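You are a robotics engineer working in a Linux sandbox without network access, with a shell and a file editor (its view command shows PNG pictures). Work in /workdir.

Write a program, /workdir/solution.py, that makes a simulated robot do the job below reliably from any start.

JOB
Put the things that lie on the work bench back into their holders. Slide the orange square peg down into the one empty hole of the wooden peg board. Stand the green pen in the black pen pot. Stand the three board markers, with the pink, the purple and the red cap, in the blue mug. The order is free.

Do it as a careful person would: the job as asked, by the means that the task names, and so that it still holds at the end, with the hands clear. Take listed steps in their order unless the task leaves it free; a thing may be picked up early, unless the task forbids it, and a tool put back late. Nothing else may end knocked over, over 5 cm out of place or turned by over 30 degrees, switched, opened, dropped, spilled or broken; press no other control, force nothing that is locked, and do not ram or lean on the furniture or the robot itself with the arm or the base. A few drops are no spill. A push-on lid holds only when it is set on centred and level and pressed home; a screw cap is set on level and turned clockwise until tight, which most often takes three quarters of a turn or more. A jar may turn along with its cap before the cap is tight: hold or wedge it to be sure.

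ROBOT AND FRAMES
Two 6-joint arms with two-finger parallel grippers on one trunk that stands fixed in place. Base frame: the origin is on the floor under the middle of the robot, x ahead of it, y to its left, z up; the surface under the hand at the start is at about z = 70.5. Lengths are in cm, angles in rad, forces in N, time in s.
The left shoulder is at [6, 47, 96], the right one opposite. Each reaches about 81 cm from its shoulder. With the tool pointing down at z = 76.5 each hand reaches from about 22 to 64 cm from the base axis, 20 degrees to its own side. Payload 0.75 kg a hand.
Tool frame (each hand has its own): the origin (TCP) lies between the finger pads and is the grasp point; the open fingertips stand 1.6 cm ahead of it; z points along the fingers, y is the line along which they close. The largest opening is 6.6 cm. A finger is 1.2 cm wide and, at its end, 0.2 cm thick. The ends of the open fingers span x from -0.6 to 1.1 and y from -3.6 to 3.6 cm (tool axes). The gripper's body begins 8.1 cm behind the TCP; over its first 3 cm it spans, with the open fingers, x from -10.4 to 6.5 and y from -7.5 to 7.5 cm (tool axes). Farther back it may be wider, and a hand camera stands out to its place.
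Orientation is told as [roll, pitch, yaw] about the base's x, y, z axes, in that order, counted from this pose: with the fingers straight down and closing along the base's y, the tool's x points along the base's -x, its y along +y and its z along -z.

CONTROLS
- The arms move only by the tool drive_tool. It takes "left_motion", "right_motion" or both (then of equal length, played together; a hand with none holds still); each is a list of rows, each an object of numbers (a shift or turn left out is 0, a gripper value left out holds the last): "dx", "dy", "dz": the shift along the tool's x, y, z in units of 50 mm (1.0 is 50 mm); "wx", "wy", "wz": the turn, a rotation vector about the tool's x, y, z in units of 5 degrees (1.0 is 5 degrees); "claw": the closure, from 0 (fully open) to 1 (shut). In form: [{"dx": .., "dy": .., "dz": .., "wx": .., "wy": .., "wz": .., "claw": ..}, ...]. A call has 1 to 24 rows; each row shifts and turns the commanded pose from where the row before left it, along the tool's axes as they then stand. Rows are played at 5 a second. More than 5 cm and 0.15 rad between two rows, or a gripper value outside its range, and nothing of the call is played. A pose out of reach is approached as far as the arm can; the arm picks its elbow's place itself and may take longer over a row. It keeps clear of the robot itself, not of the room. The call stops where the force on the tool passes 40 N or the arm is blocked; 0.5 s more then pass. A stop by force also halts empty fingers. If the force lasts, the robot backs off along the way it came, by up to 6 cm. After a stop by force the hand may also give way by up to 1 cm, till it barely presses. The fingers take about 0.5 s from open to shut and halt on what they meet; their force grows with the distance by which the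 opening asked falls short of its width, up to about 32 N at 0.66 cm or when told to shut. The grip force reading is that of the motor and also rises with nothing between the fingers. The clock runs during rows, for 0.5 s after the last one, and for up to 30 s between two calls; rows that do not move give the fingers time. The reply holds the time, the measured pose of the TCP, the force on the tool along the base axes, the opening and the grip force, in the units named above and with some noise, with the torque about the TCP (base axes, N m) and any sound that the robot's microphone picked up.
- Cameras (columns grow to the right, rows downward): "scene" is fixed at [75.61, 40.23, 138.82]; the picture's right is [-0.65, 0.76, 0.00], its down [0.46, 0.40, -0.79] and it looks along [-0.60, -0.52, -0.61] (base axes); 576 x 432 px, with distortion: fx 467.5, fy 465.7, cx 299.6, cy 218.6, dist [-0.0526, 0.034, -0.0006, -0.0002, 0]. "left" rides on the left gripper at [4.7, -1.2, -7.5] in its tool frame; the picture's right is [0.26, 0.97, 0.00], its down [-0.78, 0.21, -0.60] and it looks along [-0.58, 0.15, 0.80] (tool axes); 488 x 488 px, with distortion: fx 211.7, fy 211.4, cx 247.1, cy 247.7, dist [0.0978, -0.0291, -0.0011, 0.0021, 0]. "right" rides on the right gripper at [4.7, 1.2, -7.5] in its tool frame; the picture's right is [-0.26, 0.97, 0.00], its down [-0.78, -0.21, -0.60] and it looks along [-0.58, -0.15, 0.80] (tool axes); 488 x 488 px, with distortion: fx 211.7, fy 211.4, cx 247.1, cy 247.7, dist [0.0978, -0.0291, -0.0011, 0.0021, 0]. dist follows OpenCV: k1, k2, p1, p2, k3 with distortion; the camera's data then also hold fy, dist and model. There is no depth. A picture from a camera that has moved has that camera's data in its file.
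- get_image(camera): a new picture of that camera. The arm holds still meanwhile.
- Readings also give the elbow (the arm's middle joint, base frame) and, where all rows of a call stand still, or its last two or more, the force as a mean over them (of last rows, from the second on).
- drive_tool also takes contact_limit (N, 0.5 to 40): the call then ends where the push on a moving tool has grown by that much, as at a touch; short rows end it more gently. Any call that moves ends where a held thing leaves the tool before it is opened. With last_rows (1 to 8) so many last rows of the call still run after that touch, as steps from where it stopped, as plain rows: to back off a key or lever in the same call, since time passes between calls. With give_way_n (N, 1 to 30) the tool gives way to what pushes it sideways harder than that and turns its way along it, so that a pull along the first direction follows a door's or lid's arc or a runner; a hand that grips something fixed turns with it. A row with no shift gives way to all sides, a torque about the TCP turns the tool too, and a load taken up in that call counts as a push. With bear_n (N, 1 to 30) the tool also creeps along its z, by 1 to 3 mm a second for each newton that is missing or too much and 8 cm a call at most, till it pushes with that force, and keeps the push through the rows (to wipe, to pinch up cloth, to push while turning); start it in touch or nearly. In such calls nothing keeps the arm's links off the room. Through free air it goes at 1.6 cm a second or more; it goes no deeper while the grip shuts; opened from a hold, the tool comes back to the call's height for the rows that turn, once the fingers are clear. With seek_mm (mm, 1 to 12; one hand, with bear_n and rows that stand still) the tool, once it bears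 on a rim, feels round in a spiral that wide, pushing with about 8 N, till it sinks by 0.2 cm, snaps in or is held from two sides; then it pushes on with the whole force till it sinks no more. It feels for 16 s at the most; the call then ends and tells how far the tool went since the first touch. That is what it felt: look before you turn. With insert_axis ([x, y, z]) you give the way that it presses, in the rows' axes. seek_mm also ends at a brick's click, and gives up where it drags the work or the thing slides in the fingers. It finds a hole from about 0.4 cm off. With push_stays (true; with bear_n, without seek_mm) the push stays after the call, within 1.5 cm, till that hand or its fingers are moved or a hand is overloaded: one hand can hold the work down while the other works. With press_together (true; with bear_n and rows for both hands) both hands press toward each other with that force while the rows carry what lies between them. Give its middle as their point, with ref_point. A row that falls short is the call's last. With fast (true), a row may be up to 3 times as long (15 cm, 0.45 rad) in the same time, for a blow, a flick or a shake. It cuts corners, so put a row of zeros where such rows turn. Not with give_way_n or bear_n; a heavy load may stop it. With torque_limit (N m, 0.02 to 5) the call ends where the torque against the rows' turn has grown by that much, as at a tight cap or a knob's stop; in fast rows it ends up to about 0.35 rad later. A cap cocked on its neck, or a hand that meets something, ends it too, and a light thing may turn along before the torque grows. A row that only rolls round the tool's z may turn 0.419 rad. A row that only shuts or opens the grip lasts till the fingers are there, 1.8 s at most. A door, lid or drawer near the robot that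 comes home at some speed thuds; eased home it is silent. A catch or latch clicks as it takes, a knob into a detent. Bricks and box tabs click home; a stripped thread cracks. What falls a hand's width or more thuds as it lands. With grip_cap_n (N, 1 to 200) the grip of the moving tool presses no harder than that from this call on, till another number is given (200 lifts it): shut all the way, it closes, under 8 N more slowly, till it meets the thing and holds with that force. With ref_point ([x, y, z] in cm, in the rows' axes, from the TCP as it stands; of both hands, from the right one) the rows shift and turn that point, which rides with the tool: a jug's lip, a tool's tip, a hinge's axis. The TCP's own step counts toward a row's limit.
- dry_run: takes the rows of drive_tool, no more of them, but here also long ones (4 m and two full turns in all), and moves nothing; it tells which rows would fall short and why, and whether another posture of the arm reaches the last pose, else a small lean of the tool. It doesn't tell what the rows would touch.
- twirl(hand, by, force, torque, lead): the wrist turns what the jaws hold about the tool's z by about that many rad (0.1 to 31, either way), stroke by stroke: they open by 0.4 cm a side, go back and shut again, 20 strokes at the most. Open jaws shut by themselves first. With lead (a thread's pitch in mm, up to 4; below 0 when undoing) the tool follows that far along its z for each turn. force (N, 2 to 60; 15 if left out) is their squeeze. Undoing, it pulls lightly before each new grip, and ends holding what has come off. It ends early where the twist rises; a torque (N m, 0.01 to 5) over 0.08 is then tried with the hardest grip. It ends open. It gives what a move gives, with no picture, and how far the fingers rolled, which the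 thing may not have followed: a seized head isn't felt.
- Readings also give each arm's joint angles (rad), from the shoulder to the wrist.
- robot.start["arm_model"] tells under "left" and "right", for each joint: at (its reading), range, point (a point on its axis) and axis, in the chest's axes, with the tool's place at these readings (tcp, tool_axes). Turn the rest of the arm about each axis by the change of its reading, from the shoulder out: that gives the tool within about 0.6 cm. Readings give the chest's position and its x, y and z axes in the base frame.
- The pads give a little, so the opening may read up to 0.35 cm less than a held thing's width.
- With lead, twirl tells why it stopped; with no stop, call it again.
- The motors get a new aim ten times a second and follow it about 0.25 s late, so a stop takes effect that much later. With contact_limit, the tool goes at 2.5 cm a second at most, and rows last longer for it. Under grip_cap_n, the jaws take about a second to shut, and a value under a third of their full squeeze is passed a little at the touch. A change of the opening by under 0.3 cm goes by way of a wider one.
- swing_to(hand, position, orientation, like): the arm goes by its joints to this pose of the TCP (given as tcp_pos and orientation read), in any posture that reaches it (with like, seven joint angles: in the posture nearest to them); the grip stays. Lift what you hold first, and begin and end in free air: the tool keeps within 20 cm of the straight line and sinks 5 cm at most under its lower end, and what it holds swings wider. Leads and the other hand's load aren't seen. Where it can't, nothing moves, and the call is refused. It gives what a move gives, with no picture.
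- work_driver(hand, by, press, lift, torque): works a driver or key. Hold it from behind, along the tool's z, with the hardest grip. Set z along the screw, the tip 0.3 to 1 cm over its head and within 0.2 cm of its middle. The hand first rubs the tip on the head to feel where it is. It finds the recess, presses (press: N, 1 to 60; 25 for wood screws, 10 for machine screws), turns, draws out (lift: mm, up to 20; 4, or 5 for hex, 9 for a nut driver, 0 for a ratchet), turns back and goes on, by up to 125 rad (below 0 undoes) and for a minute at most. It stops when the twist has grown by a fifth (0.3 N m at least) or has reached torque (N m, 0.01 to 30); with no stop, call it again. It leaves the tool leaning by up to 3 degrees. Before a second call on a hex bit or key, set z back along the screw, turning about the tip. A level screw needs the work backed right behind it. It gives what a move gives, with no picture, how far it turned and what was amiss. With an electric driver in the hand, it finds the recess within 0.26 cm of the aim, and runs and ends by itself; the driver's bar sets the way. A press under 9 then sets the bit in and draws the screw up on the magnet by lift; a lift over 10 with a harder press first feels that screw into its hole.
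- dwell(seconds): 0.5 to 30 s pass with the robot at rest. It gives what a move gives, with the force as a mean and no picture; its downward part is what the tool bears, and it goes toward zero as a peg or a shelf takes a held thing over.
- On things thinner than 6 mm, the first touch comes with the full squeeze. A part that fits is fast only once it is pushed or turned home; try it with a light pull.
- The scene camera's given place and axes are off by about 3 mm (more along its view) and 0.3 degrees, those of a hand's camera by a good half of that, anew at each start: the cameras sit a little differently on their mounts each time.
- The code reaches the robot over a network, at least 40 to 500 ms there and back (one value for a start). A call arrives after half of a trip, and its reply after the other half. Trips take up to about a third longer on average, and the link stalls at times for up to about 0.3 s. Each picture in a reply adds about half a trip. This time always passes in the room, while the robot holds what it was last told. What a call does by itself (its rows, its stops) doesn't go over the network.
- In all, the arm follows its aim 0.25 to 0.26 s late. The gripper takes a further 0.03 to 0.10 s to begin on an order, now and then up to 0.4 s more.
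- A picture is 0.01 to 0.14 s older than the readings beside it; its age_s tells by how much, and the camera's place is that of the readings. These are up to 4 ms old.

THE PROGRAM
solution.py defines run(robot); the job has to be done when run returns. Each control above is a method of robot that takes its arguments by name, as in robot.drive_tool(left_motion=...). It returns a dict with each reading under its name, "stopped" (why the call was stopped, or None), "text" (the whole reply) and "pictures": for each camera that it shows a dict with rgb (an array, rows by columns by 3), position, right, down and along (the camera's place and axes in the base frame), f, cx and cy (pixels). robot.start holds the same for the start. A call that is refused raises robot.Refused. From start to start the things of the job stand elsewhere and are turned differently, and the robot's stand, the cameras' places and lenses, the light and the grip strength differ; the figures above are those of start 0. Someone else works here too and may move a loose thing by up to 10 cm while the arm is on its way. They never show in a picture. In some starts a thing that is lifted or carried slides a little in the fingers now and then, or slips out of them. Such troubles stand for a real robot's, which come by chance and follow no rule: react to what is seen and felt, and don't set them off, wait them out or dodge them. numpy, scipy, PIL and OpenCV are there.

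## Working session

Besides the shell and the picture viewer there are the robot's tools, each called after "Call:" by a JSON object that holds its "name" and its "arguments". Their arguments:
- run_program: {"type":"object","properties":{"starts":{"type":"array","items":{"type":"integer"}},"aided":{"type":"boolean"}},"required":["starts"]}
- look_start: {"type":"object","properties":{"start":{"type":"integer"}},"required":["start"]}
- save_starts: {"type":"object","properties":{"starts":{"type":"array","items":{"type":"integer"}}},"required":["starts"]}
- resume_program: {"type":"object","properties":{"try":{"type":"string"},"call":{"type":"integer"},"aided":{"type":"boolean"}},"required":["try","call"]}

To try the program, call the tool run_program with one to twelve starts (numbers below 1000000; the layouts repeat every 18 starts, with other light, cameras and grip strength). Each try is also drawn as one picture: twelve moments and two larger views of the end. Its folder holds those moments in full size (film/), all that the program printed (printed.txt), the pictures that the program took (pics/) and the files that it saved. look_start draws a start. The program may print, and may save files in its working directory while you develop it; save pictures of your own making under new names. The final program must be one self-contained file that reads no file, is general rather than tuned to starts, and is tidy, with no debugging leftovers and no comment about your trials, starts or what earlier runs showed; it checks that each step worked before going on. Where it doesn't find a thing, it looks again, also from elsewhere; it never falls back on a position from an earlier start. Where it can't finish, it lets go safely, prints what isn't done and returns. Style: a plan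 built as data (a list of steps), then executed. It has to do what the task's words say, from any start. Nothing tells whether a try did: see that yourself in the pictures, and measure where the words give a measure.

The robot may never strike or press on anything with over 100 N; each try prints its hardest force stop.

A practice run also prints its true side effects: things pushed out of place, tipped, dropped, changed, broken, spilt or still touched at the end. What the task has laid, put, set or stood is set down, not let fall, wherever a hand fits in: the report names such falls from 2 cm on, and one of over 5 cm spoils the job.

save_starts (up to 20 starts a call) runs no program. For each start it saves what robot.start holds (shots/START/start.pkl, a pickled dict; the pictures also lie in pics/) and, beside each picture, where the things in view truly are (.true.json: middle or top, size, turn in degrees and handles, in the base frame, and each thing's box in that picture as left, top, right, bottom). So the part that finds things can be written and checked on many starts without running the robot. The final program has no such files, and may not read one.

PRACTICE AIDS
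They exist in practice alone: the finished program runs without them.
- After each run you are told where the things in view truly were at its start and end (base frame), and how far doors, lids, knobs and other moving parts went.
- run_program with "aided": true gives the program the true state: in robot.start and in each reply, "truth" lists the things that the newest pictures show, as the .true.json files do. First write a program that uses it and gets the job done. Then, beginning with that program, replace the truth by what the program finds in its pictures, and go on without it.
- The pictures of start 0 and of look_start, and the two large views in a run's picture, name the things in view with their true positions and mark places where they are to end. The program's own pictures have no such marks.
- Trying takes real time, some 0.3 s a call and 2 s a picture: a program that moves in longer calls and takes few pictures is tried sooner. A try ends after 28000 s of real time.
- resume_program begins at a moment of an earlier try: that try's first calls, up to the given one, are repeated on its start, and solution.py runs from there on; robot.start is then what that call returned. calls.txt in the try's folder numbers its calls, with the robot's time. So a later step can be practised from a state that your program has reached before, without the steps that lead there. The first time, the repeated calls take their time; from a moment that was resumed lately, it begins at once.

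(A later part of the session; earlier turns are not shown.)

Call:
{"name": "run_program", "arguments": {"starts": [400,401,402,403,404,405,406,407,408], "aided": false}}

```text
start 400: the program ran to its end; ended at 528 s after 244 calls; force stops 0; side effects: none; picture: runs/026_start400/film.png
truly, at the start (base frame, cm): square peg middle [34.4, 13.0, 74.2], turned -73.0 degrees; left peg hole top [52.0, 1.5, 71.3], turned -90.0 degrees; pen middle [29.2, 13.7, 71.0], turned 105.0 degrees; pen pot middle [46.1, 14.7, 75.4], turned 63.0 degrees; board marker middle [31.9, -15.1, 71.4], turned -90.0 degrees; mug middle [52.3, -25.0, 75.2], turned -34.0 degrees; board marker middle [29.6, 0.9, 71.4], turned -90.0 degrees; board marker middle [38.6, -1.1, 71.4], turned -90.0 degrees; kitchen scale tare button middle [46.4, 31.5, 72.4], slid to -0.0 (shut 0.0, open 0.2); marker cap middle [35.5, 0.9, 71.4], turned -90.0 degrees; marker cap middle [44.5, -1.1, 71.4], turned -90.0 degrees; square peg middle [52.0, -4.0, 75.0], turned -90.0 degrees; kitchen scale middle [55.0, 37.0, 71.4], turned -90.0 degrees; marker cap middle [37.8, -15.1, 71.4], turned -90.0 degrees; peg board middle [52.0, -4.0, 72.2], turned -90.0 degrees; square peg middle [52.0, -9.5, 75.0], turned -90.0 degrees
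truly, at the end (base frame, cm): square peg middle [51.9, 1.6, 75.0], turned -90.0 degrees; left peg hole top [52.0, 1.5, 71.3], turned -90.0 degrees; pen middle [46.5, 12.1, 77.9], turned 116.0 degrees; pen pot middle [46.1, 14.7, 75.4], turned 63.0 degrees; board marker middle [50.9, -22.1, 79.2], turned 91.0 degrees; mug middle [52.3, -25.0, 75.2], turned -34.0 degrees; board marker middle [52.1, -25.6, 78.8], turned 84.0 degrees; board marker middle [52.9, -24.2, 77.5], turned -29.0 degrees; marker cap middle [54.2, -23.8, 83.2], turned -29.0 degrees
truly, parts that move: kitchen scale tare button slides from 0 (shut) to 2 (open) mm: -0 at the start, -0 to -0 on the way, -0 at the end
done: orange peg into the peg board
done: pink marker into the blue mug
done: purple marker into the blue mug
done: red marker into the blue mug
done: green pen into the pen pot

start 401: the program ran to its end; ended at 696 s after 284 calls; force stops 0; side effects: none; picture: runs/026_start401/film.png
truly, at the start (base frame, cm): square peg middle [41.6, 8.7, 74.2], turned 97.0 degrees; left peg hole top [52.0, 6.5, 71.3], turned -90.0 degrees; pen middle [29.7, 37.7, 71.0], turned -29.0 degrees; pen pot middle [39.6, 22.1, 75.4], turned 143.0 degrees; board marker middle [31.9, -10.1, 71.4], turned -90.0 degrees; mug middle [39.4, -21.6, 75.2], turned -175.0 degrees; board marker middle [29.7, 5.9, 71.4], turned -90.0 degrees; board marker middle [38.7, 3.9, 71.4], turned -90.0 degrees; marker cap middle [37.8, -10.1, 71.4], turned -90.0 degrees; square peg middle [52.0, -4.5, 75.0], turned -90.0 degrees; marker cap middle [35.5, 5.9, 71.4], turned -90.0 degrees; square peg middle [52.0, 1.0, 75.0], turned -90.0 degrees; marker cap middle [44.5, 3.9, 71.4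], turned -90.0 degrees; peg board middle [52.0, 1.0, 72.2], turned -90.0 degrees; kitchen scale tare button middle [46.4, 36.5, 72.4], slid to -0.0 (shut 0.0, open 0.2); wooden bar middle [70.5, -13.5, 72.6], turned -84.0 degrees
truly, at the end (base frame, cm): square peg middle [51.9, 6.5, 75.0], turned 0.0 degrees; left peg hole top [52.0, 6.5, 71.3], turned -90.0 degrees; pen middle [38.3, 20.2, 77.7], turned -118.0 degrees; pen pot middle [39.6, 22.1, 75.4], turned 143.0 degrees; board marker middle [39.9, -19.3, 79.2], turned -172.0 degrees; mug middle [39.4, -21.6, 75.2], turned -175.0 degrees; board marker middle [42.9, -21.3, 79.2], turned -179.0 degrees; board marker middle [41.3, -23.1, 79.2], turned 137.0 degrees
truly, parts that move: kitchen scale tare button slides from 0 (shut) to 2 (open) mm: -0 at the start, -0 to -0 on the way, -0 at the end
done: orange peg into the peg board
done: pink marker into the blue mug
done: purple marker into the blue mug
done: red marker into the blue mug
done: green pen into the pen pot

start 402: the program ran to its end; ended at 661 s after 253 calls; force stops 0; side effects: none; picture: runs/026_start402/film.png
truly, at the start (base frame, cm): square peg middle [45.0, -10.5, 74.2], turned -70.0 degrees; left peg hole top [52.0, 1.5, 71.3], turned -90.0 degrees; pen middle [25.7, 15.2, 71.0], turned 27.0 degrees; pen pot middle [54.0, 14.0, 75.4], turned -144.0 degrees; board marker middle [31.9, -15.1, 71.4], turned -90.0 degrees; mug middle [46.5, -29.2, 75.2], turned -52.0 degrees; board marker middle [29.6, 0.9, 71.4], turned -90.0 degrees; board marker middle [38.6, -1.1, 71.4], turned -90.0 degrees; marker cap middle [37.8, -15.1, 71.4], turned -90.0 degrees; square peg middle [52.0, -9.5, 75.0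], turned -90.0 degrees; marker cap middle [35.5, 0.9, 71.4], turned -90.0 degrees; square peg middle [52.0, -4.0, 75.0], turned -90.0 degrees; marker cap middle [44.5, -1.1, 71.4], turned -90.0 degrees; peg board middle [52.0, -4.0, 72.2], turned -90.0 degrees
truly, at the end (base frame, cm): square peg middle [51.9, 1.4, 75.0], turned -1.0 degrees; left peg hole top [51.9, 1.5, 71.3], turned -90.0 degrees; pen middle [56.7, 14.1, 77.9], turned 12.0 degrees; pen pot middle [54.0, 14.0, 75.4], turned -144.0 degrees; board marker middle [44.6, -30.1, 79.1], turned 33.0 degrees; mug middle [46.5, -29.2, 75.2], turned -52.0 degrees; board marker middle [46.7, -29.2, 78.6], turned 34.0 degrees; board marker middle [45.6, -25.8, 78.6], turned 11.0 degrees
truly, parts that move: kitchen scale tare button slides from 0 (shut) to 2 (open) mm: -0 at the start, -0 to -0 on the way, -0 at the end; dial turns from 0 (shut) to 355 (open) degrees: 0 at the start, 0 to 0 on the way, 0 at the end
done: orange peg into the peg board
done: pink marker into the blue mug
done: purple marker into the blue mug
done: red marker into the blue mug
done: green pen into the pen pot

start 403: the program ran to its end; ended at 632 s after 272 calls; force stops 0; side effects: none; picture: runs/026_start403/film.png
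truly, at the start (base frame, cm): square peg middle [35.1, 11.6, 74.2], turned 160.0 degrees; left peg hole top [52.0, 1.5, 71.3], turned -90.0 degrees; pen middle [27.0, 23.1, 71.0], turned -32.0 degrees; pen pot middle [43.6, 13.2, 75.4], turned -111.0 degrees; board marker middle [31.9, -15.1, 71.4], turned -90.0 degrees; mug middle [50.1, -23.1, 75.2], turned 149.0 degrees; board marker middle [29.6, 0.9, 71.4], turned -90.0 degrees; board marker middle [38.6, -1.1, 71.4], turned -90.0 degrees; marker cap middle [37.8, -15.1, 71.4], turned -90.0 degrees; marker cap middle [35.5, 0.9, 71.4], turned -90.0 degrees; square peg middle [52.0, -9.5, 75.0], turned -90.0 degrees; square peg middle [52.0, -4.0, 75.0], turned -90.0 degrees; marker cap middle [44.5, -1.1, 71.4], turned -90.0 degrees; kitchen scale tare button middle [46.4, 31.5, 72.4], slid to -0.0 (shut 0.0, open 0.2); peg board middle [52.0, -4.0, 72.2], turned -90.0 degrees
truly, at the end (base frame, cm): square peg middle [51.9, 1.5, 75.0], turned 90.0 degrees; left peg hole top [52.0, 1.5, 71.3], turned -90.0 degrees; pen middle [41.6, 11.6, 77.8], turned -127.0 degrees; pen pot middle [43.6, 13.2, 75.4], turned -111.0 degrees; board marker middle [52.7, -21.8, 79.2], turned 148.0 degrees; mug middle [50.1, -23.1, 75.2], turned 149.0 degrees; board marker middle [50.1, -24.8, 79.2], turned -167.0 degrees; board marker middle [52.7, -25.5, 79.2], turned 88.0 degrees; kitchen scale tare button middle [46.4, 31.5, 72.4], slid to -0.0 (shut 0.0, open 0.2)
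truly, parts that move: kitchen scale tare button slides from 0 (shut) to 2 (open) mm: -0 at the start, -0 to -0 on the way, -0 at the end
done: orange peg into the peg board
done: pink marker into the blue mug
done: purple marker into the blue mug
done: red marker into the blue mug
done: green pen into the pen pot

start 404: the program ran to its end; ended at 637 s after 239 calls; force stops 0; side effects: none; picture: runs/026_start404/film.png
truly, at the start (base frame, cm): square peg middle [45.8, 9.8, 74.2], turned -36.0 degrees; left peg hole top [52.0, 1.5, 71.3], turned -90.0 degrees; pen middle [33.2, 17.0, 71.0], turned 108.0 degrees; pen pot middle [53.6, 12.1, 75.4], turned -80.0 degrees; board marker middle [31.9, -15.1, 71.4], turned -90.0 degrees; mug middle [44.0, -24.1, 75.2], turned -178.0 degrees; board marker middle [29.6, 0.9, 71.4], turned -90.0 degrees; board marker middle [38.6, -1.1, 71.4], turned -90.0 degrees; marker cap middle [37.8, -15.1, 71.4], turned -90.0 degrees; square peg middle [52.0, -9.5, 75.0], turned -90.0 degrees; marker cap middle [35.5, 0.9, 71.4], turned -90.0 degrees; square peg middle [52.0, -4.0, 75.0], turned -90.0 degrees; marker cap middle [44.5, -1.1, 71.4], turned -90.0 degrees; peg board middle [52.0, -4.0, 72.2], turned -90.0 degrees; kitchen scale tare button middle [46.4, 31.5, 72.4], slid to -0.0 (shut 0.0, open 0.2)
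truly, at the end (base frame, cm): square peg middle [51.9, 1.6, 75.0], turned 0.0 degrees; left peg hole top [52.0, 1.5, 71.3], turned -90.0 degrees; pen middle [54.9, 9.9, 77.9], turned 121.0 degrees; pen pot middle [53.6, 12.1, 75.4], turned -80.0 degrees; board marker middle [45.7, -22.1, 79.2], turned 30.0 degrees; mug middle [44.0, -24.1, 75.2], turned -178.0 degrees; board marker middle [44.0, -24.8, 79.2], turned 16.0 degrees; board marker middle [47.9, -24.6, 77.5], turned -14.0 degrees; marker cap middle [49.0, -24.6, 83.3], turned -14.0 degrees
truly, parts that move: kitchen scale tare button slides from 0 (shut) to 2 (open) mm: -0 at the start, -0 to -0 on the way, -0 at the end
done: orange peg into the peg board
done: pink marker into the blue mug
done: purple marker into the blue mug
done: red marker into the blue mug
done: green pen into the pen pot

start 405: the program ran to its end; ended at 495 s after 218 calls; force stops 0; side effects: none; picture: runs/026_start405/film.png
truly, at the start (base frame, cm): square peg middle [41.5, -1.6, 74.2], turned 111.0 degrees; left peg hole top [52.0, -3.5, 71.3], turned -90.0 degrees; pen middle [25.3, 26.9, 71.0], turned 135.0 degrees; pen pot middle [43.0, 11.6, 75.4], turned -150.0 degrees; board marker middle [31.9, -20.1, 71.4], turned -90.0 degrees; mug middle [34.0, -32.7, 75.2], turned 170.0 degrees; board marker middle [29.6, -4.1, 71.4], turned -90.0 degrees; board marker middle [38.6, -6.1, 71.4], turned -90.0 degrees; marker cap middle [37.8, -20.1, 71.4], turned -90.0 degrees; square peg middle [52.0, -14.5, 75.0], turned -90.0 degrees; square peg middle [52.0, -9.0, 75.0], turned -90.0 degrees; marker cap middle [35.5, -4.1, 71.4], turned -90.0 degrees; kitchen scale tare button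 middle [46.4, 26.5, 72.4], slid to -0.0 (shut 0.0, open 0.2); marker cap middle [44.5, -6.1, 71.4], turned -90.0 degrees; peg board middle [52.0, -9.0, 72.2], turned -90.0 degrees; kitchen scale middle [55.0, 32.0, 71.4], turned -90.0 degrees
truly, at the end (base frame, cm): square peg middle [51.8, -3.4, 75.0], turned 90.0 degrees; left peg hole top [51.9, -3.5, 71.3], turned -90.0 degrees; pen middle [45.7, 11.1, 77.9], turned 152.0 degrees; pen pot middle [43.0, 11.6, 75.4], turned -151.0 degrees; board marker middle [36.0, -35.5, 79.1], turned 29.0 degrees; mug middle [34.0, -32.7, 75.2], turned 170.0 degrees; board marker middle [37.6, -34.0, 78.7], turned 40.0 degrees; board marker middle [34.1, -32.9, 79.2], turned 16.0 degrees; marker cap middle [36.1, -31.9, 73.5], turned 40.0 degrees; kitchen scale tare button middle [46.4, 26.5, 72.4], slid to -0.0 (shut 0.0, open 0.2)
truly, parts that move: kitchen scale tare button slides from 0 (shut) to 2 (open) mm: -0 at the start, -0 to -0 on the way, -0 at the end
done: orange peg into the peg board
done: pink marker into the blue mug
done: purple marker into the blue mug
done: red marker into the blue mug
done: green pen into the pen pot

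start 406: the program ran to its end; ended at 567 s after 246 calls; force stops 0; side effects: none; picture: runs/026_start406/film.png
truly, at the start (base frame, cm): square peg middle [36.8, -10.2, 74.2], turned -139.0 degrees; left peg hole top [52.0, -3.5, 71.3], turned -90.0 degrees; pen middle [32.5, 29.0, 71.0], turned -128.0 degrees; pen pot middle [50.3, 7.3, 75.4], turned -69.0 degrees; board marker middle [31.9, -20.1, 71.4], turned -90.0 degrees; mug middle [40.9, -36.1, 75.2], turned -137.0 degrees; board marker middle [29.6, -4.1, 71.4], turned -90.0 degrees; board marker middle [38.6, -6.1, 71.4], turned -90.0 degrees; marker cap middle [35.5, -4.1, 71.4], turned -90.0 degrees; marker cap middle [44.5, -6.1, 71.4], turned -90.0 degrees; square peg middle [52.0, -9.0, 75.0], turned -90.0 degrees; kitchen scale tare button middle [46.4, 26.5, 72.4], slid to -0.0 (shut 0.0, open 0.2); peg board middle [52.0, -9.0, 72.2], turned -90.0 degrees; marker cap middle [37.8, -20.1, 71.4], turned -90.0 degrees; square peg middle [52.0, -14.5, 75.0], turned -90.0 degrees; kitchen scale middle [55.0, 32.0, 71.4], turned -90.0 degrees
truly, at the end (base frame, cm): square peg middle [51.9, -3.4, 75.0], turned -90.0 degrees; left peg hole top [52.0, -3.4, 71.3], turned -90.0 degrees; pen middle [52.9, 7.3, 77.9], turned -176.0 degrees; pen pot middle [50.3, 7.3, 75.4], turned -69.0 degrees; board marker middle [40.5, -36.6, 79.1], turned 35.0 degrees; mug middle [40.9, -36.1, 75.2], turned -137.0 degrees; board marker middle [40.1, -34.9, 79.2], turned 30.0 degrees; board marker middle [42.6, -36.6, 78.5], turned 27.0 degrees; kitchen scale tare button middle [46.4, 26.5, 72.4], slid to -0.0 (shut 0.0, open 0.2)
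truly, parts that move: kitchen scale tare button slides from 0 (shut) to 2 (open) mm: -0 at the start, -0 to -0 on the way, -0 at the end; dial turns from 0 (shut) to 355 (open) degrees: 0 at the start, 0 to 0 on the way, 0 at the end
done: orange peg into the peg board
done: pink marker into the blue mug
done: purple marker into the blue mug
done: red marker into the blue mug
done: green pen into the pen pot

start 407: the program ran to its end; ended at 581 s after 236 calls; force stops 0; side effects: none; picture: runs/026_start407/film.png
truly, at the start (base frame, cm): square peg middle [37.2, -12.4, 74.2], turned 78.0 degrees; left peg hole top [52.0, -3.5, 71.3], turned -90.0 degrees; pen middle [32.0, 8.7, 71.0], turned 158.0 degrees; pen pot middle [53.5, 12.2, 75.4], turned -54.0 degrees; board marker middle [31.9, -20.1, 71.4], turned -90.0 degrees; mug middle [41.8, -33.0, 75.2], turned -94.0 degrees; board marker middle [29.6, -4.1, 71.4], turned -90.0 degrees; board marker middle [38.6, -6.1, 71.4], turned -90.0 degrees; marker cap middle [35.5, -4.1, 71.4], turned -90.0 degrees; marker cap middle [44.5, -6.1, 71.4], turned -90.0 degrees; marker cap middle [37.8, -20.1, 71.4], turned -90.0 degrees; square peg middle [52.0, -9.0, 75.0], turned -90.0 degrees; square peg middle [52.0, -14.5, 75.0], turned -90.0 degrees; kitchen scale tare button middle [46.4, 26.5, 72.4], slid to -0.0 (shut 0.0, open 0.2); peg board middle [52.0, -9.0, 72.2], turned -90.0 degrees; kitchen scale middle [55.0, 32.0, 71.4], turned -90.0 degrees
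truly, at the end (base frame, cm): square peg middle [51.8, -3.6, 75.0], turned 91.0 degrees; left peg hole top [51.9, -3.5, 71.3], turned -90.0 degrees; pen middle [53.8, 9.5, 77.9], turned 110.0 degrees; pen pot middle [53.5, 12.2, 75.4], turned -54.0 degrees; board marker middle [39.9, -32.5, 79.1], turned 36.0 degrees; mug middle [41.8, -33.0, 75.2], turned -94.0 degrees; board marker middle [42.7, -32.9, 78.6], turned 41.0 degrees; board marker middle [42.2, -29.1, 79.2], turned 45.0 degrees; kitchen scale tare button middle [46.4, 26.5, 72.4], slid to -0.0 (shut 0.0, open 0.2)
truly, parts that move: kitchen scale tare button slides from 0 (shut) to 2 (open) mm: -0 at the start, -0 to -0 on the way, -0 at the end
done: orange peg into the peg board
done: pink marker into the blue mug
done: purple marker into the blue mug
done: red marker into the blue mug
done: green pen into the pen pot

start 408: the program ran to its end; ended at 561 s after 246 calls; force stops 0; side effects: none; picture: runs/026_start408/film.png
truly, at the start (base frame, cm): square peg middle [48.4, 15.6, 74.2], turned -149.0 degrees; left peg hole top [57.0, 6.5, 71.3], turned -90.0 degrees; pen middle [38.0, 17.6, 71.0], turned 179.0 degrees; pen pot middle [51.6, 24.9, 75.4], turned 6.0 degrees; board marker middle [36.9, -10.1, 71.4], turned -90.0 degrees; mug middle [48.6, -26.2, 75.2], turned 119.0 degrees; board marker middle [34.6, 5.9, 71.4], turned -90.0 degrees; board marker middle [43.6, 3.9, 71.4], turned -90.0 degrees; marker cap middle [40.5, 5.9, 71.4], turned -90.0 degrees; marker cap middle [49.5, 3.9, 71.4], turned -90.0 degrees; marker cap middle [42.8, -10.1, 71.4], turned -90.0 degrees; kitchen scale tare button middle [51.4, 36.5, 72.4], slid to -0.0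 (shut 0.0, open 0.2); square peg middle [57.0, 1.0, 75.0], turned -90.0 degrees; peg board middle [57.0, 1.0, 72.2], turned -90.0 degrees; square peg middle [57.0, -4.5, 75.0], turned -90.0 degrees; kitchen scale middle [60.0, 42.0, 71.4], turned -90.0 degrees
truly, at the end (base frame, cm): square peg middle [56.9, 6.5, 75.0], turned 178.0 degrees; left peg hole top [56.9, 6.5, 71.3], turned -90.0 degrees; pen middle [52.3, 25.0, 76.7], turned -136.0 degrees; pen pot middle [51.6, 24.9, 75.4], turned 6.0 degrees; board marker middle [50.1, -28.8, 79.2], turned 15.0 degrees; mug middle [48.6, -26.2, 75.2], turned 120.0 degrees; board marker middle [48.6, -26.0, 79.2], turned 29.0 degrees; board marker middle [48.2, -28.9, 79.2], turned 89.0 degrees
truly, parts that move: kitchen scale tare button slides from 0 (shut) to 2 (open) mm: -0 at the start, -0 to -0 on the way, -0 at the end; dial turns from 0 (shut) to 355 (open) degrees: 0 at the start, 0 to 0 on the way, 0 at the end
done: orange peg into the peg board
done: pink marker into the blue mug
done: purple marker into the blue mug
done: red marker into the blue mug
done: green pen into the pen pot
```

Call:
{"name": "run_program", "arguments": {"starts": [409,410,411,412,413,414,415,416,417], "aided": false}}

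```text
start 409: the program ran to its end; ended at 619 s after 248 calls; force stops 0; side effects: none; picture: runs/027_start409/film.png
truly, at the start (base frame, cm): square peg middle [42.4, -3.0, 74.2], turned 17.0 degrees; left peg hole top [57.0, 6.5, 71.3], turned -90.0 degrees; pen middle [26.5, 15.9, 71.0], turned -36.0 degrees; pen pot middle [53.0, 18.7, 75.4], turned 151.0 degrees; board marker middle [36.9, -10.1, 71.4], turned -90.0 degrees; mug middle [49.9, -24.0, 75.2], turned -33.0 degrees; board marker middle [34.7, 5.9, 71.4], turned -90.0 degrees; board marker middle [43.7, 3.9, 71.4], turned -90.0 degrees; marker cap middle [42.8, -10.1, 71.4], turned -90.0 degrees; marker cap middle [40.5, 5.9, 71.4], turned -90.0 degrees; marker cap middle [49.5, 3.9, 71.4], turned -90.0 degrees; square peg middle [57.0, -4.5, 75.0], turned -90.0 degrees; square peg middle [57.0, 1.0, 75.0], turned -90.0 degrees; peg board middle [57.0, 1.0, 72.2], turned -90.0 degrees; kitchen scale tare button middle [51.4, 36.5, 72.4], slid to -0.0 (shut 0.0, open 0.2)
truly, at the end (base frame, cm): square peg middle [56.8, 6.4, 75.0], turned 90.0 degrees; left peg hole top [56.9, 6.5, 71.3], turned -90.0 degrees; pen middle [55.6, 18.9, 77.8], turned 13.0 degrees; pen pot middle [53.0, 18.7, 75.4], turned 151.0 degrees; board marker middle [49.6, -20.8, 79.2], turned 152.0 degrees; mug middle [49.9, -24.0, 75.2], turned -33.0 degrees; board marker middle [47.5, -24.4, 79.2], turned 150.0 degrees; board marker middle [46.7, -22.3, 79.2], turned 30.0 degrees
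truly, parts that move: kitchen scale tare button slides from 0 (shut) to 2 (open) mm: -0 at the start, -0 to -0 on the way, -0 at the end; dial turns from 0 (shut) to 355 (open) degrees: 0 at the start, 0 to 0 on the way, 0 at the end
done: orange peg into the peg board
done: pink marker into the blue mug
done: purple marker into the blue mug
done: red marker into the blue mug
done: green pen into the pen pot

start 410: the program ran to its end; ended at 749 s after 285 calls; force stops 0; side effects: none; picture: runs/027_start410/film.png
truly, at the start (base frame, cm): square peg middle [47.6, 1.1, 74.2], turned 137.0 degrees; left peg hole top [57.0, -3.5, 71.3], turned -90.0 degrees; pen middle [26.5, 16.0, 71.0], turned -103.0 degrees; pen pot middle [44.4, 8.8, 75.4], turned 91.0 degrees; board marker middle [36.9, -20.1, 71.4], turned -90.0 degrees; mug middle [55.8, -25.4, 75.2], turned 26.0 degrees; board marker middle [34.6, -4.1, 71.4], turned -90.0 degrees; board marker middle [43.6, -6.1, 71.4], turned -90.0 degrees; marker cap middle [40.5, -4.1, 71.4], turned -90.0 degrees; kitchen scale tare button middle [51.4, 26.5, 72.4], slid to -0.0 (shut 0.0, open 0.2); marker cap middle [42.8, -20.1, 71.4], turned -90.0 degrees; marker cap middle [49.5, -6.1, 71.4], turned -90.0 degrees; square peg middle [57.0, -14.5, 75.0], turned -90.0 degrees; square peg middle [57.0, -9.0, 75.0], turned -90.0 degrees; peg board middle [57.0, -9.0, 72.2], turned -90.0 degrees; kitchen scale middle [60.0, 32.0, 71.4], turned -90.0 degrees
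truly, at the end (base frame, cm): square peg middle [56.8, -3.5, 75.0], turned 91.0 degrees; left peg hole top [56.9, -3.4, 71.3], turned -90.0 degrees; pen middle [54.6, 5.6, 77.8], turned 122.0 degrees; pen pot middle [54.1, 8.1, 75.4], turned 102.0 degrees; board marker middle [55.4, -24.0, 79.2], turned 151.0 degrees; mug middle [55.8, -25.4, 75.2], turned 26.0 degrees; board marker middle [53.2, -27.6, 79.2], turned 59.0 degrees; board marker middle [52.7, -25.1, 79.2], turned 29.0 degrees
truly, parts that move: kitchen scale tare button slides from 0 (shut) to 2 (open) mm: -0 at the start, -0 to -0 on the way, -0 at the end
trouble: the orange peg is not where it was
done: orange peg into the peg board
done: pink marker into the blue mug
done: purple marker into the blue mug
done: red marker into the blue mug
done: green pen into the pen pot

start 411: the program ran to its end; ended at 639 s after 285 calls; force stops 0; side effects: none; picture: runs/027_start411/film.png
truly, at the start (base frame, cm): square peg middle [43.6, 10.8, 74.2], turned -2.0 degrees; left peg hole top [52.0, 6.5, 71.3], turned -90.0 degrees; pen middle [27.1, 11.8, 71.0], turned -165.0 degrees; pen pot middle [37.6, 30.4, 75.4], turned -108.0 degrees; board marker middle [31.9, -10.1, 71.4], turned -90.0 degrees; mug middle [41.5, -21.9, 75.2], turned -25.0 degrees; board marker middle [29.6, 5.9, 71.4], turned -90.0 degrees; board marker middle [38.6, 3.9, 71.4], turned -90.0 degrees; marker cap middle [37.8, -10.1, 71.4], turned -90.0 degrees; kitchen scale tare button middle [46.4, 36.5, 72.4], slid to -0.0 (shut 0.0, open 0.2); square peg middle [52.0, -4.5, 75.0], turned -90.0 degrees; square peg middle [52.0, 1.0, 75.0], turned -90.0 degrees; marker cap middle [35.5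, 5.9, 71.4], turned -90.0 degrees; kitchen scale middle [55.0, 42.0, 71.4], turned -90.0 degrees; marker cap middle [44.5, 3.9, 71.4], turned -90.0 degrees; peg board middle [52.0, 1.0, 72.2], turned -90.0 degrees
truly, at the end (base frame, cm): square peg middle [51.9, 6.6, 75.0], turned -90.0 degrees; left peg hole top [52.0, 6.5, 71.3], turned -90.0 degrees; pen middle [39.0, 32.6, 77.9], turned -117.0 degrees; pen pot middle [37.6, 30.4, 75.4], turned -108.0 degrees; board marker middle [41.2, -19.0, 79.2], turned 148.0 degrees; mug middle [41.5, -21.9, 75.2], turned -25.0 degrees; board marker middle [39.2, -22.8, 79.2], turned 178.0 degrees; board marker middle [38.4, -20.1, 79.2], turned 46.0 degrees; marker cap middle [38.4, -20.1, 73.3], turned 46.0 degrees
truly, parts that move: kitchen scale tare button slides from 0 (shut) to 2 (open) mm: -0 at the start, -0 to -0 on the way, -0 at the end
trouble: the fingers missed the green pen
done: orange peg into the peg board
done: pink marker into the blue mug
done: purple marker into the blue mug
done: red marker into the blue mug
done: green pen into the pen pot

start 412: the program ran to its end; ended at 629 s after 264 calls; force stops 0; side effects: none; picture: runs/027_start412/film.png
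truly, at the start (base frame, cm): square peg middle [50.6, 14.2, 74.2], turned 130.0 degrees; left peg hole top [57.0, 6.5, 71.3], turned -90.0 degrees; pen middle [26.6, 18.9, 71.0], turned 118.0 degrees; pen pot middle [59.4, 27.1, 75.4], turned 100.0 degrees; board marker middle [36.9, -10.1, 71.4], turned -90.0 degrees; mug middle [52.6, -21.2, 75.2], turned 114.0 degrees; board marker middle [34.7, 5.9, 71.4], turned -90.0 degrees; board marker middle [43.7, 3.9, 71.4], turned -90.0 degrees; marker cap middle [42.8, -10.1, 71.4], turned -90.0 degrees; marker cap middle [40.5, 5.9, 71.4], turned -90.0 degrees; marker cap middle [49.5, 3.9, 71.4], turned -90.0 degrees; square peg middle [57.0, -4.5, 75.0], turned -90.0 degrees; square peg middle [57.0, 1.0, 75.0], turned -90.0 degrees
truly, at the end (base frame, cm): square peg middle [56.8, 6.6, 75.0], turned 90.0 degrees; left peg hole top [56.9, 6.5, 71.3], turned -90.0 degrees; pen middle [57.9, 25.0, 77.9], turned 54.0 degrees; pen pot middle [59.4, 27.1, 75.4], turned 100.0 degrees; board marker middle [54.8, -20.8, 79.2], turned 152.0 degrees; mug middle [52.6, -21.2, 75.2], turned 114.0 degrees; board marker middle [52.5, -24.3, 79.2], turned 133.0 degrees; board marker middle [51.9, -21.7, 79.2], turned 60.0 degrees
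truly, parts that move: kitchen scale tare button slides from 0 (shut) to 2 (open) mm: -0 at the start, -0 to -0 on the way, -0 at the end; dial turns from 0 (shut) to 355 (open) degrees: 0 at the start, 0 to 0 on the way, 0 at the end
done: orange peg into the peg board
done: pink marker into the blue mug
done: purple marker into the blue mug
done: red marker into the blue mug
done: green pen into the pen pot

start 413: the program ran to its end; ended at 808 s after 304 calls; force stops 0; side effects: none; picture: runs/027_start413/film.png
truly, at the start (base frame, cm): square peg middle [51.7, 13.2, 74.2], turned 157.0 degrees; left peg hole top [62.0, 11.5, 71.3], turned -90.0 degrees; pen middle [27.6, 23.0, 71.0], turned -85.0 degrees; pen pot middle [51.4, 23.5, 75.4], turned -119.0 degrees; board marker middle [41.9, -5.1, 71.4], turned -90.0 degrees; mug middle [50.4, -14.8, 75.2], turned 91.0 degrees; board marker middle [39.6, 10.9, 71.4], turned -90.0 degrees; board marker middle [48.6, 8.9, 71.4], turned -90.0 degrees; marker cap middle [47.8, -5.1, 71.4], turned -90.0 degrees; marker cap middle [45.5, 10.9, 71.4], turned -90.0 degrees; square peg middle [62.0, 0.5, 75.0], turned -90.0 degrees; marker cap middle [54.5, 8.9, 71.4], turned -90.0 degrees; square peg middle [62.0, 6.0, 75.0], turned -90.0 degrees; kitchen scale tare button middle [56.4, 41.5, 72.4], slid to -0.0 (shut 0.0, open 0.2)
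truly, at the end (base frame, cm): square peg middle [62.1, 11.4, 75.0], turned 180.0 degrees; left peg hole top [62.0, 11.5, 71.3], turned -90.0 degrees; pen middle [53.7, 24.8, 77.8], turned -132.0 degrees; pen pot middle [51.4, 23.5, 75.4], turned -119.0 degrees; board marker middle [52.2, -14.9, 79.2], turned 109.0 degrees; mug middle [50.4, -14.8, 75.2], turned 91.0 degrees; board marker middle [48.9, -15.6, 79.2], turned 30.0 degrees; board marker middle [52.6, -16.7, 78.9], turned -165.0 degrees
truly, parts that move: kitchen scale tare button slides from 0 (shut) to 2 (open) mm: -0 at the start, -0 to -0 on the way, -0 at the end
done: orange peg into the peg board
done: pink marker into the blue mug
done: purple marker into the blue mug
done: red marker into the blue mug
done: green pen into the pen pot

start 414: the program ran to its end; ended at 653 s after 273 calls; force stops 0; side effects: none; picture: runs/027_start414/film.png
truly, at the start (base frame, cm): square peg middle [41.6, -5.1, 74.2], turned -45.0 degrees; left peg hole top [52.0, 1.5, 71.3], turned -90.0 degrees; pen middle [30.3, 14.4, 71.0], turned -96.0 degrees; pen pot middle [41.0, 15.5, 75.4], turned -115.0 degrees; board marker middle [31.9, -15.1, 71.4], turned -90.0 degrees; mug middle [33.7, -24.0, 75.2], turned -15.0 degrees; board marker middle [29.6, 0.9, 71.4], turned -90.0 degrees; board marker middle [38.6, -1.1, 71.4], turned -90.0 degrees; marker cap middle [37.8, -15.1, 71.4], turned -90.0 degrees; square peg middle [52.0, -9.5, 75.0], turned -90.0 degrees; marker cap middle [35.5, 0.9, 71.4], turned -90.0 degrees; square peg middle [52.0, -4.0, 75.0], turned -90.0 degrees; marker cap middle [44.5, -1.1, 71.4], turned -90.0 degrees; peg board middle [52.0,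 -4.0, 72.2], turned -90.0 degrees; kitchen scale tare button middle [46.4, 31.5, 72.4], slid to -0.0 (shut 0.0, open 0.2)
truly, at the end (base frame, cm): square peg middle [52.0, 1.5, 75.0], turned 0.0 degrees; left peg hole top [52.0, 1.5, 71.3], turned -90.0 degrees; pen middle [38.3, 15.4, 77.8], turned 170.0 degrees; pen pot middle [41.0, 15.5, 75.4], turned -115.0 degrees; board marker middle [30.4, -22.1, 77.5], turned 31.0 degrees; mug middle [33.7, -24.0, 75.2], turned -15.0 degrees; board marker middle [32.2, -21.4, 78.8], turned 178.0 degrees; board marker middle [31.1, -25.0, 79.2], turned -164.0 degrees; marker cap middle [29.3, -21.4, 83.2], turned 31.0 degrees; marker cap middle [33.2, -23.7, 73.5], turned 178.0 degrees
truly, parts that move: kitchen scale tare button slides from 0 (shut) to 2 (open) mm: -0 at the start, -0 to -0 on the way, -0 at the end
done: orange peg into the peg board
done: pink marker into the blue mug
done: purple marker into the blue mug
done: red marker into the blue mug
done: green pen into the pen pot

start 415: the program ran to its end; ended at 645 s after 271 calls; force stops 0; side effects: none; picture: runs/027_start415/film.png
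truly, at the start (base frame, cm): square peg middle [45.2, 8.5, 74.2], turned 62.0 degrees; left peg hole top [52.0, 6.5, 71.3], turned -90.0 degrees; pen middle [31.8, 16.2, 71.0], turned 93.0 degrees; pen pot middle [44.7, 18.0, 75.4], turned 111.0 degrees; board marker middle [31.9, -10.1, 71.4], turned -90.0 degrees; mug middle [46.6, -25.8, 75.2], turned 38.0 degrees; board marker middle [29.6, 5.9, 71.4], turned -90.0 degrees; board marker middle [38.6, 3.9, 71.4], turned -90.0 degrees; marker cap middle [35.5, 5.9, 71.4], turned -90.0 degrees; kitchen scale tare button middle [46.4, 36.5, 72.4], slid to -0.0 (shut 0.0, open 0.2); marker cap middle [44.5, 3.9, 71.4], turned -90.0 degrees; marker cap middle [37.8, -10.1, 71.4], turned -90.0 degrees; square peg middle [52.0, 1.0, 75.0], turned -90.0 degrees; peg board middle [52.0, 1.0, 72.2], turned -90.0 degrees; square peg middle [52.0, -4.5, 75.0], turned -90.0 degrees; kitchen scale middle [55.0, 42.0, 71.4], turned -90.0 degrees
truly, at the end (base frame, cm): square peg middle [51.7, 6.6, 75.0], turned 0.0 degrees; left peg hole top [51.7, 6.6, 71.3], turned -89.0 degrees; pen middle [45.7, 15.6, 77.8], turned 116.0 degrees; pen pot middle [44.7, 18.0, 75.4], turned 111.0 degrees; board marker middle [46.7, -29.0, 79.2], turned 21.0 degrees; mug middle [46.6, -25.8, 75.2], turned 38.0 degrees; board marker middle [46.4, -25.1, 79.2], turned 60.0 degrees; board marker middle [42.7, -27.4, 79.2], turned 147.0 degrees; marker cap middle [43.9, -26.9, 73.4], turned 147.0 degrees; marker cap middle [46.2, -27.9, 73.4], turned 21.0 degrees
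truly, parts that move: kitchen scale tare button slides from 0 (shut) to 2 (open) mm: -0 at the start, -0 to -0 on the way, -0 at the end
trouble: the orange peg is not where it was
done: orange peg into the peg board
done: pink marker into the blue mug
done: purple marker into the blue mug
done: red marker into the blue mug
done: green pen into the pen pot

start 416: the program ran to its end; ended at 762 s after 288 calls; force stops 0; side effects: none; picture: runs/027_start416/film.png
truly, at the start (base frame, cm): square peg middle [49.9, 17.9, 74.2], turned 22.0 degrees; left peg hole top [57.0, 16.5, 71.3], turned -90.0 degrees; pen middle [25.8, 27.9, 71.0], turned -13.0 degrees; pen pot middle [44.2, 26.4, 75.4], turned 123.0 degrees; board marker middle [36.9, -0.1, 71.4], turned -90.0 degrees; mug middle [47.4, -17.8, 75.2], turned -165.0 degrees; board marker middle [34.7, 15.9, 71.4], turned -90.0 degrees; board marker middle [43.7, 13.9, 71.4], turned -90.0 degrees; kitchen scale tare button middle [51.4, 46.5, 72.4], slid to -0.0 (shut 0.0, open 0.2); marker cap middle [42.8, -0.1, 71.4], turned -90.0 degrees; marker cap middle [40.5, 15.9, 71.4], turned -90.0 degrees; kitchen scale middle [60.0, 52.0, 71.4], turned -90.0 degrees; square peg middle [57.0, 5.5, 75.0], turned -90.0 degrees; marker cap middle [49.5, 13.9, 71.4], turned -90.0 degrees; square peg middle [57.0, 11.0, 75.0], turned -90.0 degrees
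truly, at the end (base frame, cm): square peg middle [56.9, 16.6, 75.0], turned 0.0 degrees; left peg hole top [57.0, 16.5, 71.3], turned -90.0 degrees; pen middle [45.2, 24.1, 77.9], turned -70.0 degrees; pen pot middle [44.2, 26.4, 75.4], turned 123.0 degrees; board marker middle [48.9, -14.8, 79.1], turned 150.0 degrees; mug middle [47.4, -17.8, 75.2], turned -165.0 degrees; board marker middle [47.3, -17.2, 79.2], turned 47.0 degrees; board marker middle [50.6, -15.9, 78.8], turned -173.0 degrees
truly, parts that move: kitchen scale tare button slides from 0 (shut) to 2 (open) mm: -0 at the start, -0 to -0 on the way, -0 at the end
done: orange peg into the peg board
done: pink marker into the blue mug
done: purple marker into the blue mug
done: red marker into the blue mug
done: green pen into the pen pot

start 417: the program ran to its end; ended at 652 s after 264 calls; force stops 0; side effects: none; picture: runs/027_start417/film.png
truly, at the start (base frame, cm): square peg middle [31.3, 6.6, 74.2], turned 106.0 degrees; left peg hole top [52.0, 1.5, 71.3], turned -90.0 degrees; pen middle [26.4, 31.6, 71.0], turned -152.0 degrees; pen pot middle [47.8, 12.4, 75.4], turned -169.0 degrees; board marker middle [31.9, -15.1, 71.4], turned -90.0 degrees; mug middle [42.3, -28.7, 75.2], turned 77.0 degrees; board marker middle [29.6, 0.9, 71.4], turned -90.0 degrees; board marker middle [38.6, -1.1, 71.4], turned -90.0 degrees; marker cap middle [35.5, 0.9, 71.4], turned -90.0 degrees; marker cap middle [37.8, -15.1, 71.4], turned -90.0 degrees; kitchen scale tare button middle [46.4, 31.5, 72.4], slid to -0.0 (shut 0.0, open 0.2); marker cap middle [44.5, -1.1, 71.4], turned -90.0 degrees; square peg middle [52.0, -4.0, 75.0], turned -90.0 degrees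; square peg middle [52.0, -9.5, 75.0], turned -90.0 degrees; peg board middle [52.0, -4.0, 72.2], turned -90.0 degrees; kitchen scale middle [55.0, 37.0, 71.4], turned -90.0 degrees
truly, at the end (base frame, cm): square peg middle [51.9, 1.4, 75.0], turned -90.0 degrees; left peg hole top [52.0, 1.5, 71.3], turned -90.0 degrees; pen middle [49.0, 10.0, 77.9], turned 129.0 degrees; pen pot middle [47.8, 12.4, 75.4], turned -169.0 degrees; board marker middle [43.1, -28.2, 79.2], turned 164.0 degrees; mug middle [42.3, -28.7, 75.2], turned 77.0 degrees; board marker middle [44.0, -29.6, 78.8], turned 171.0 degrees; board marker middle [40.1, -30.3, 79.2], turned 148.0 degrees; kitchen scale tare button middle [46.4, 31.5, 72.4], slid to -0.0 (shut 0.0, open 0.2)
truly, parts that move: kitchen scale tare button slides from 0 (shut) to 2 (open) mm: -0 at the start, -0 to -0 on the way, -0 at the end
trouble: the left arm stopped: stopped in row 11 (left hand): the held thing left the tool; the commanded pose is now the measured one
done: orange peg into the peg board
done: pink marker into the blue mug
done: purple marker into the blue mug
done: red marker into the blue mug
done: green pen into the pen pot
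```

View /workdir/runs/026_start401/film.png

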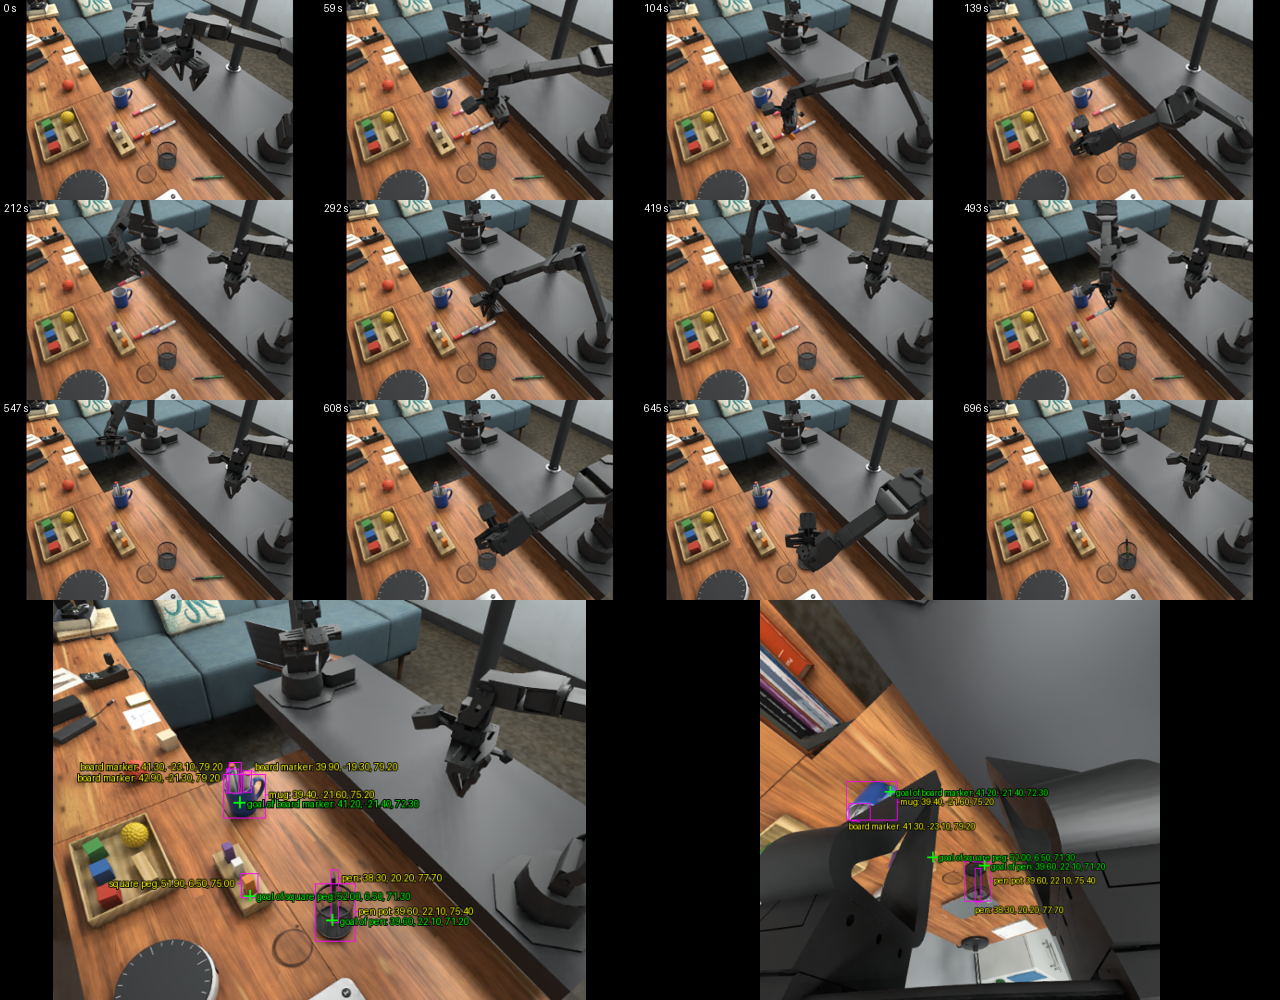

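View /workdir/runs/027_start410/film.png

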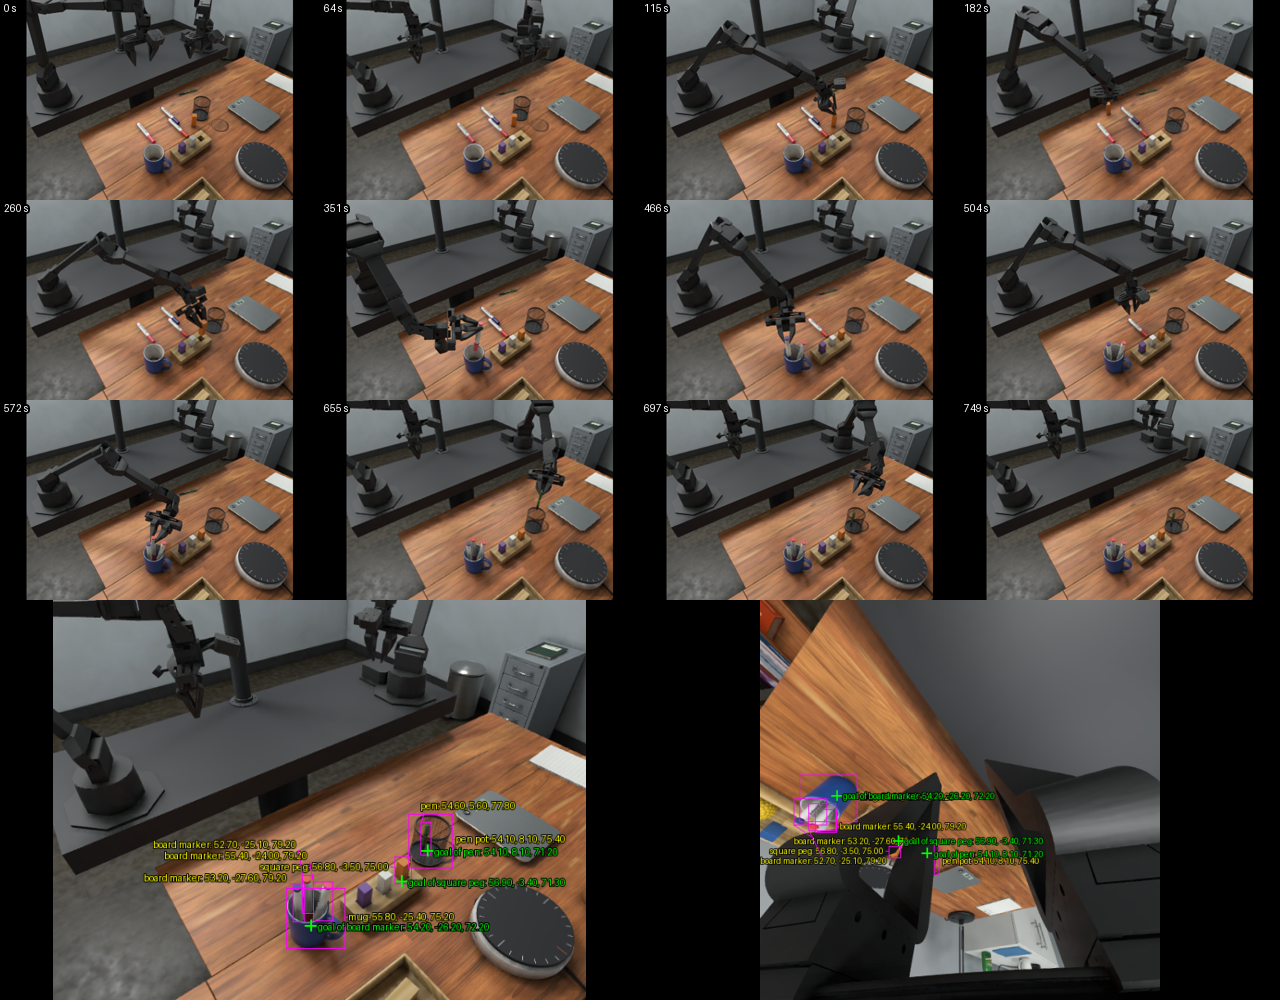

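View /workdir/runs/027_start417/film.png

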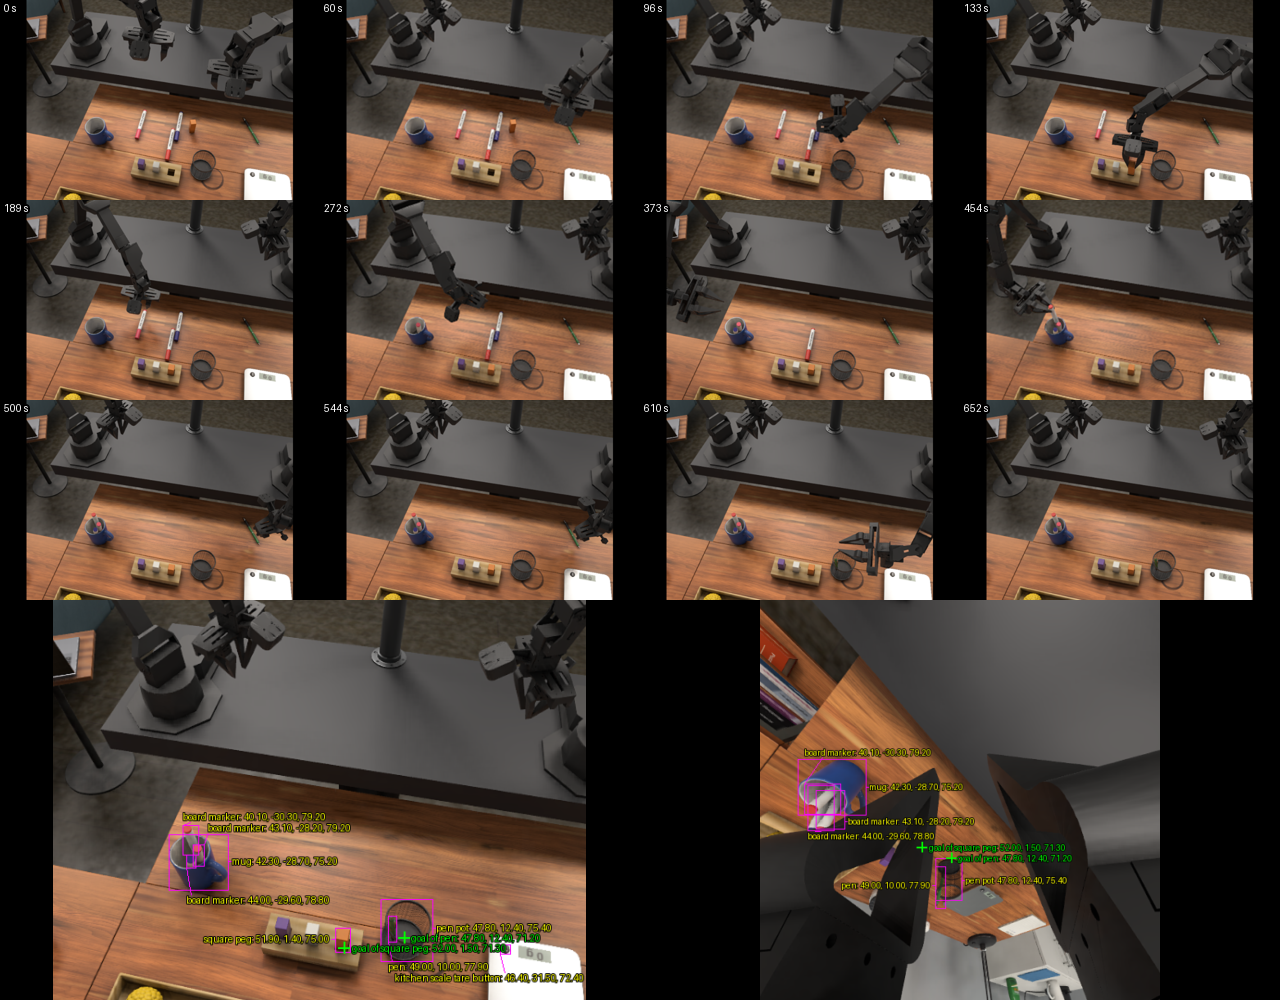

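```bash
cd /workdir; ls runs/027_start417 runs/027_start417/film; ls runs/027_start417/pics | head -8; ls runs/027_start417/pics | wc -l; cat runs/027_start417/printed.txt; grep -n -i -E "left the tool|thud|sound|stopp" runs/027_start4*/calls.txt runs/026_start4*/calls.txt | cut -c1-260 | head -20; head -5 runs/027_start417/calls.txt | cut -c1-250
```

```text
runs/027_start417:
calls.txt
film
film.png
pics
printed.txt
solution.py

runs/027_start417/film:
00_0s.png
01_60s.png
02_96s.png
03_133s.png
04_189s.png
05_272s.png
06_373s.png
07_454s.png
08_500s.png
09_544s.png
10_610s.png
11_652s.png
000_left.json
000_left.png
000_right.json
000_right.png
000_scene.json
000_scene.png
003_scene.json
003_scene.png
134
trouble: the left arm stopped: stopped in row 11 (left hand): the held thing left the tool; the commanded pose is now the measured one
done: orange peg into the peg board
done: pink marker into the blue mug
done: purple marker into the blue mug
done: red marker into the blue mug
done: green pen into the pen pot
1 1.6 s swing_to
2 3.4 s swing_to
3 3.6 s get_image
4 14.4 s drive_tool
5 16.7 s drive_tool
```

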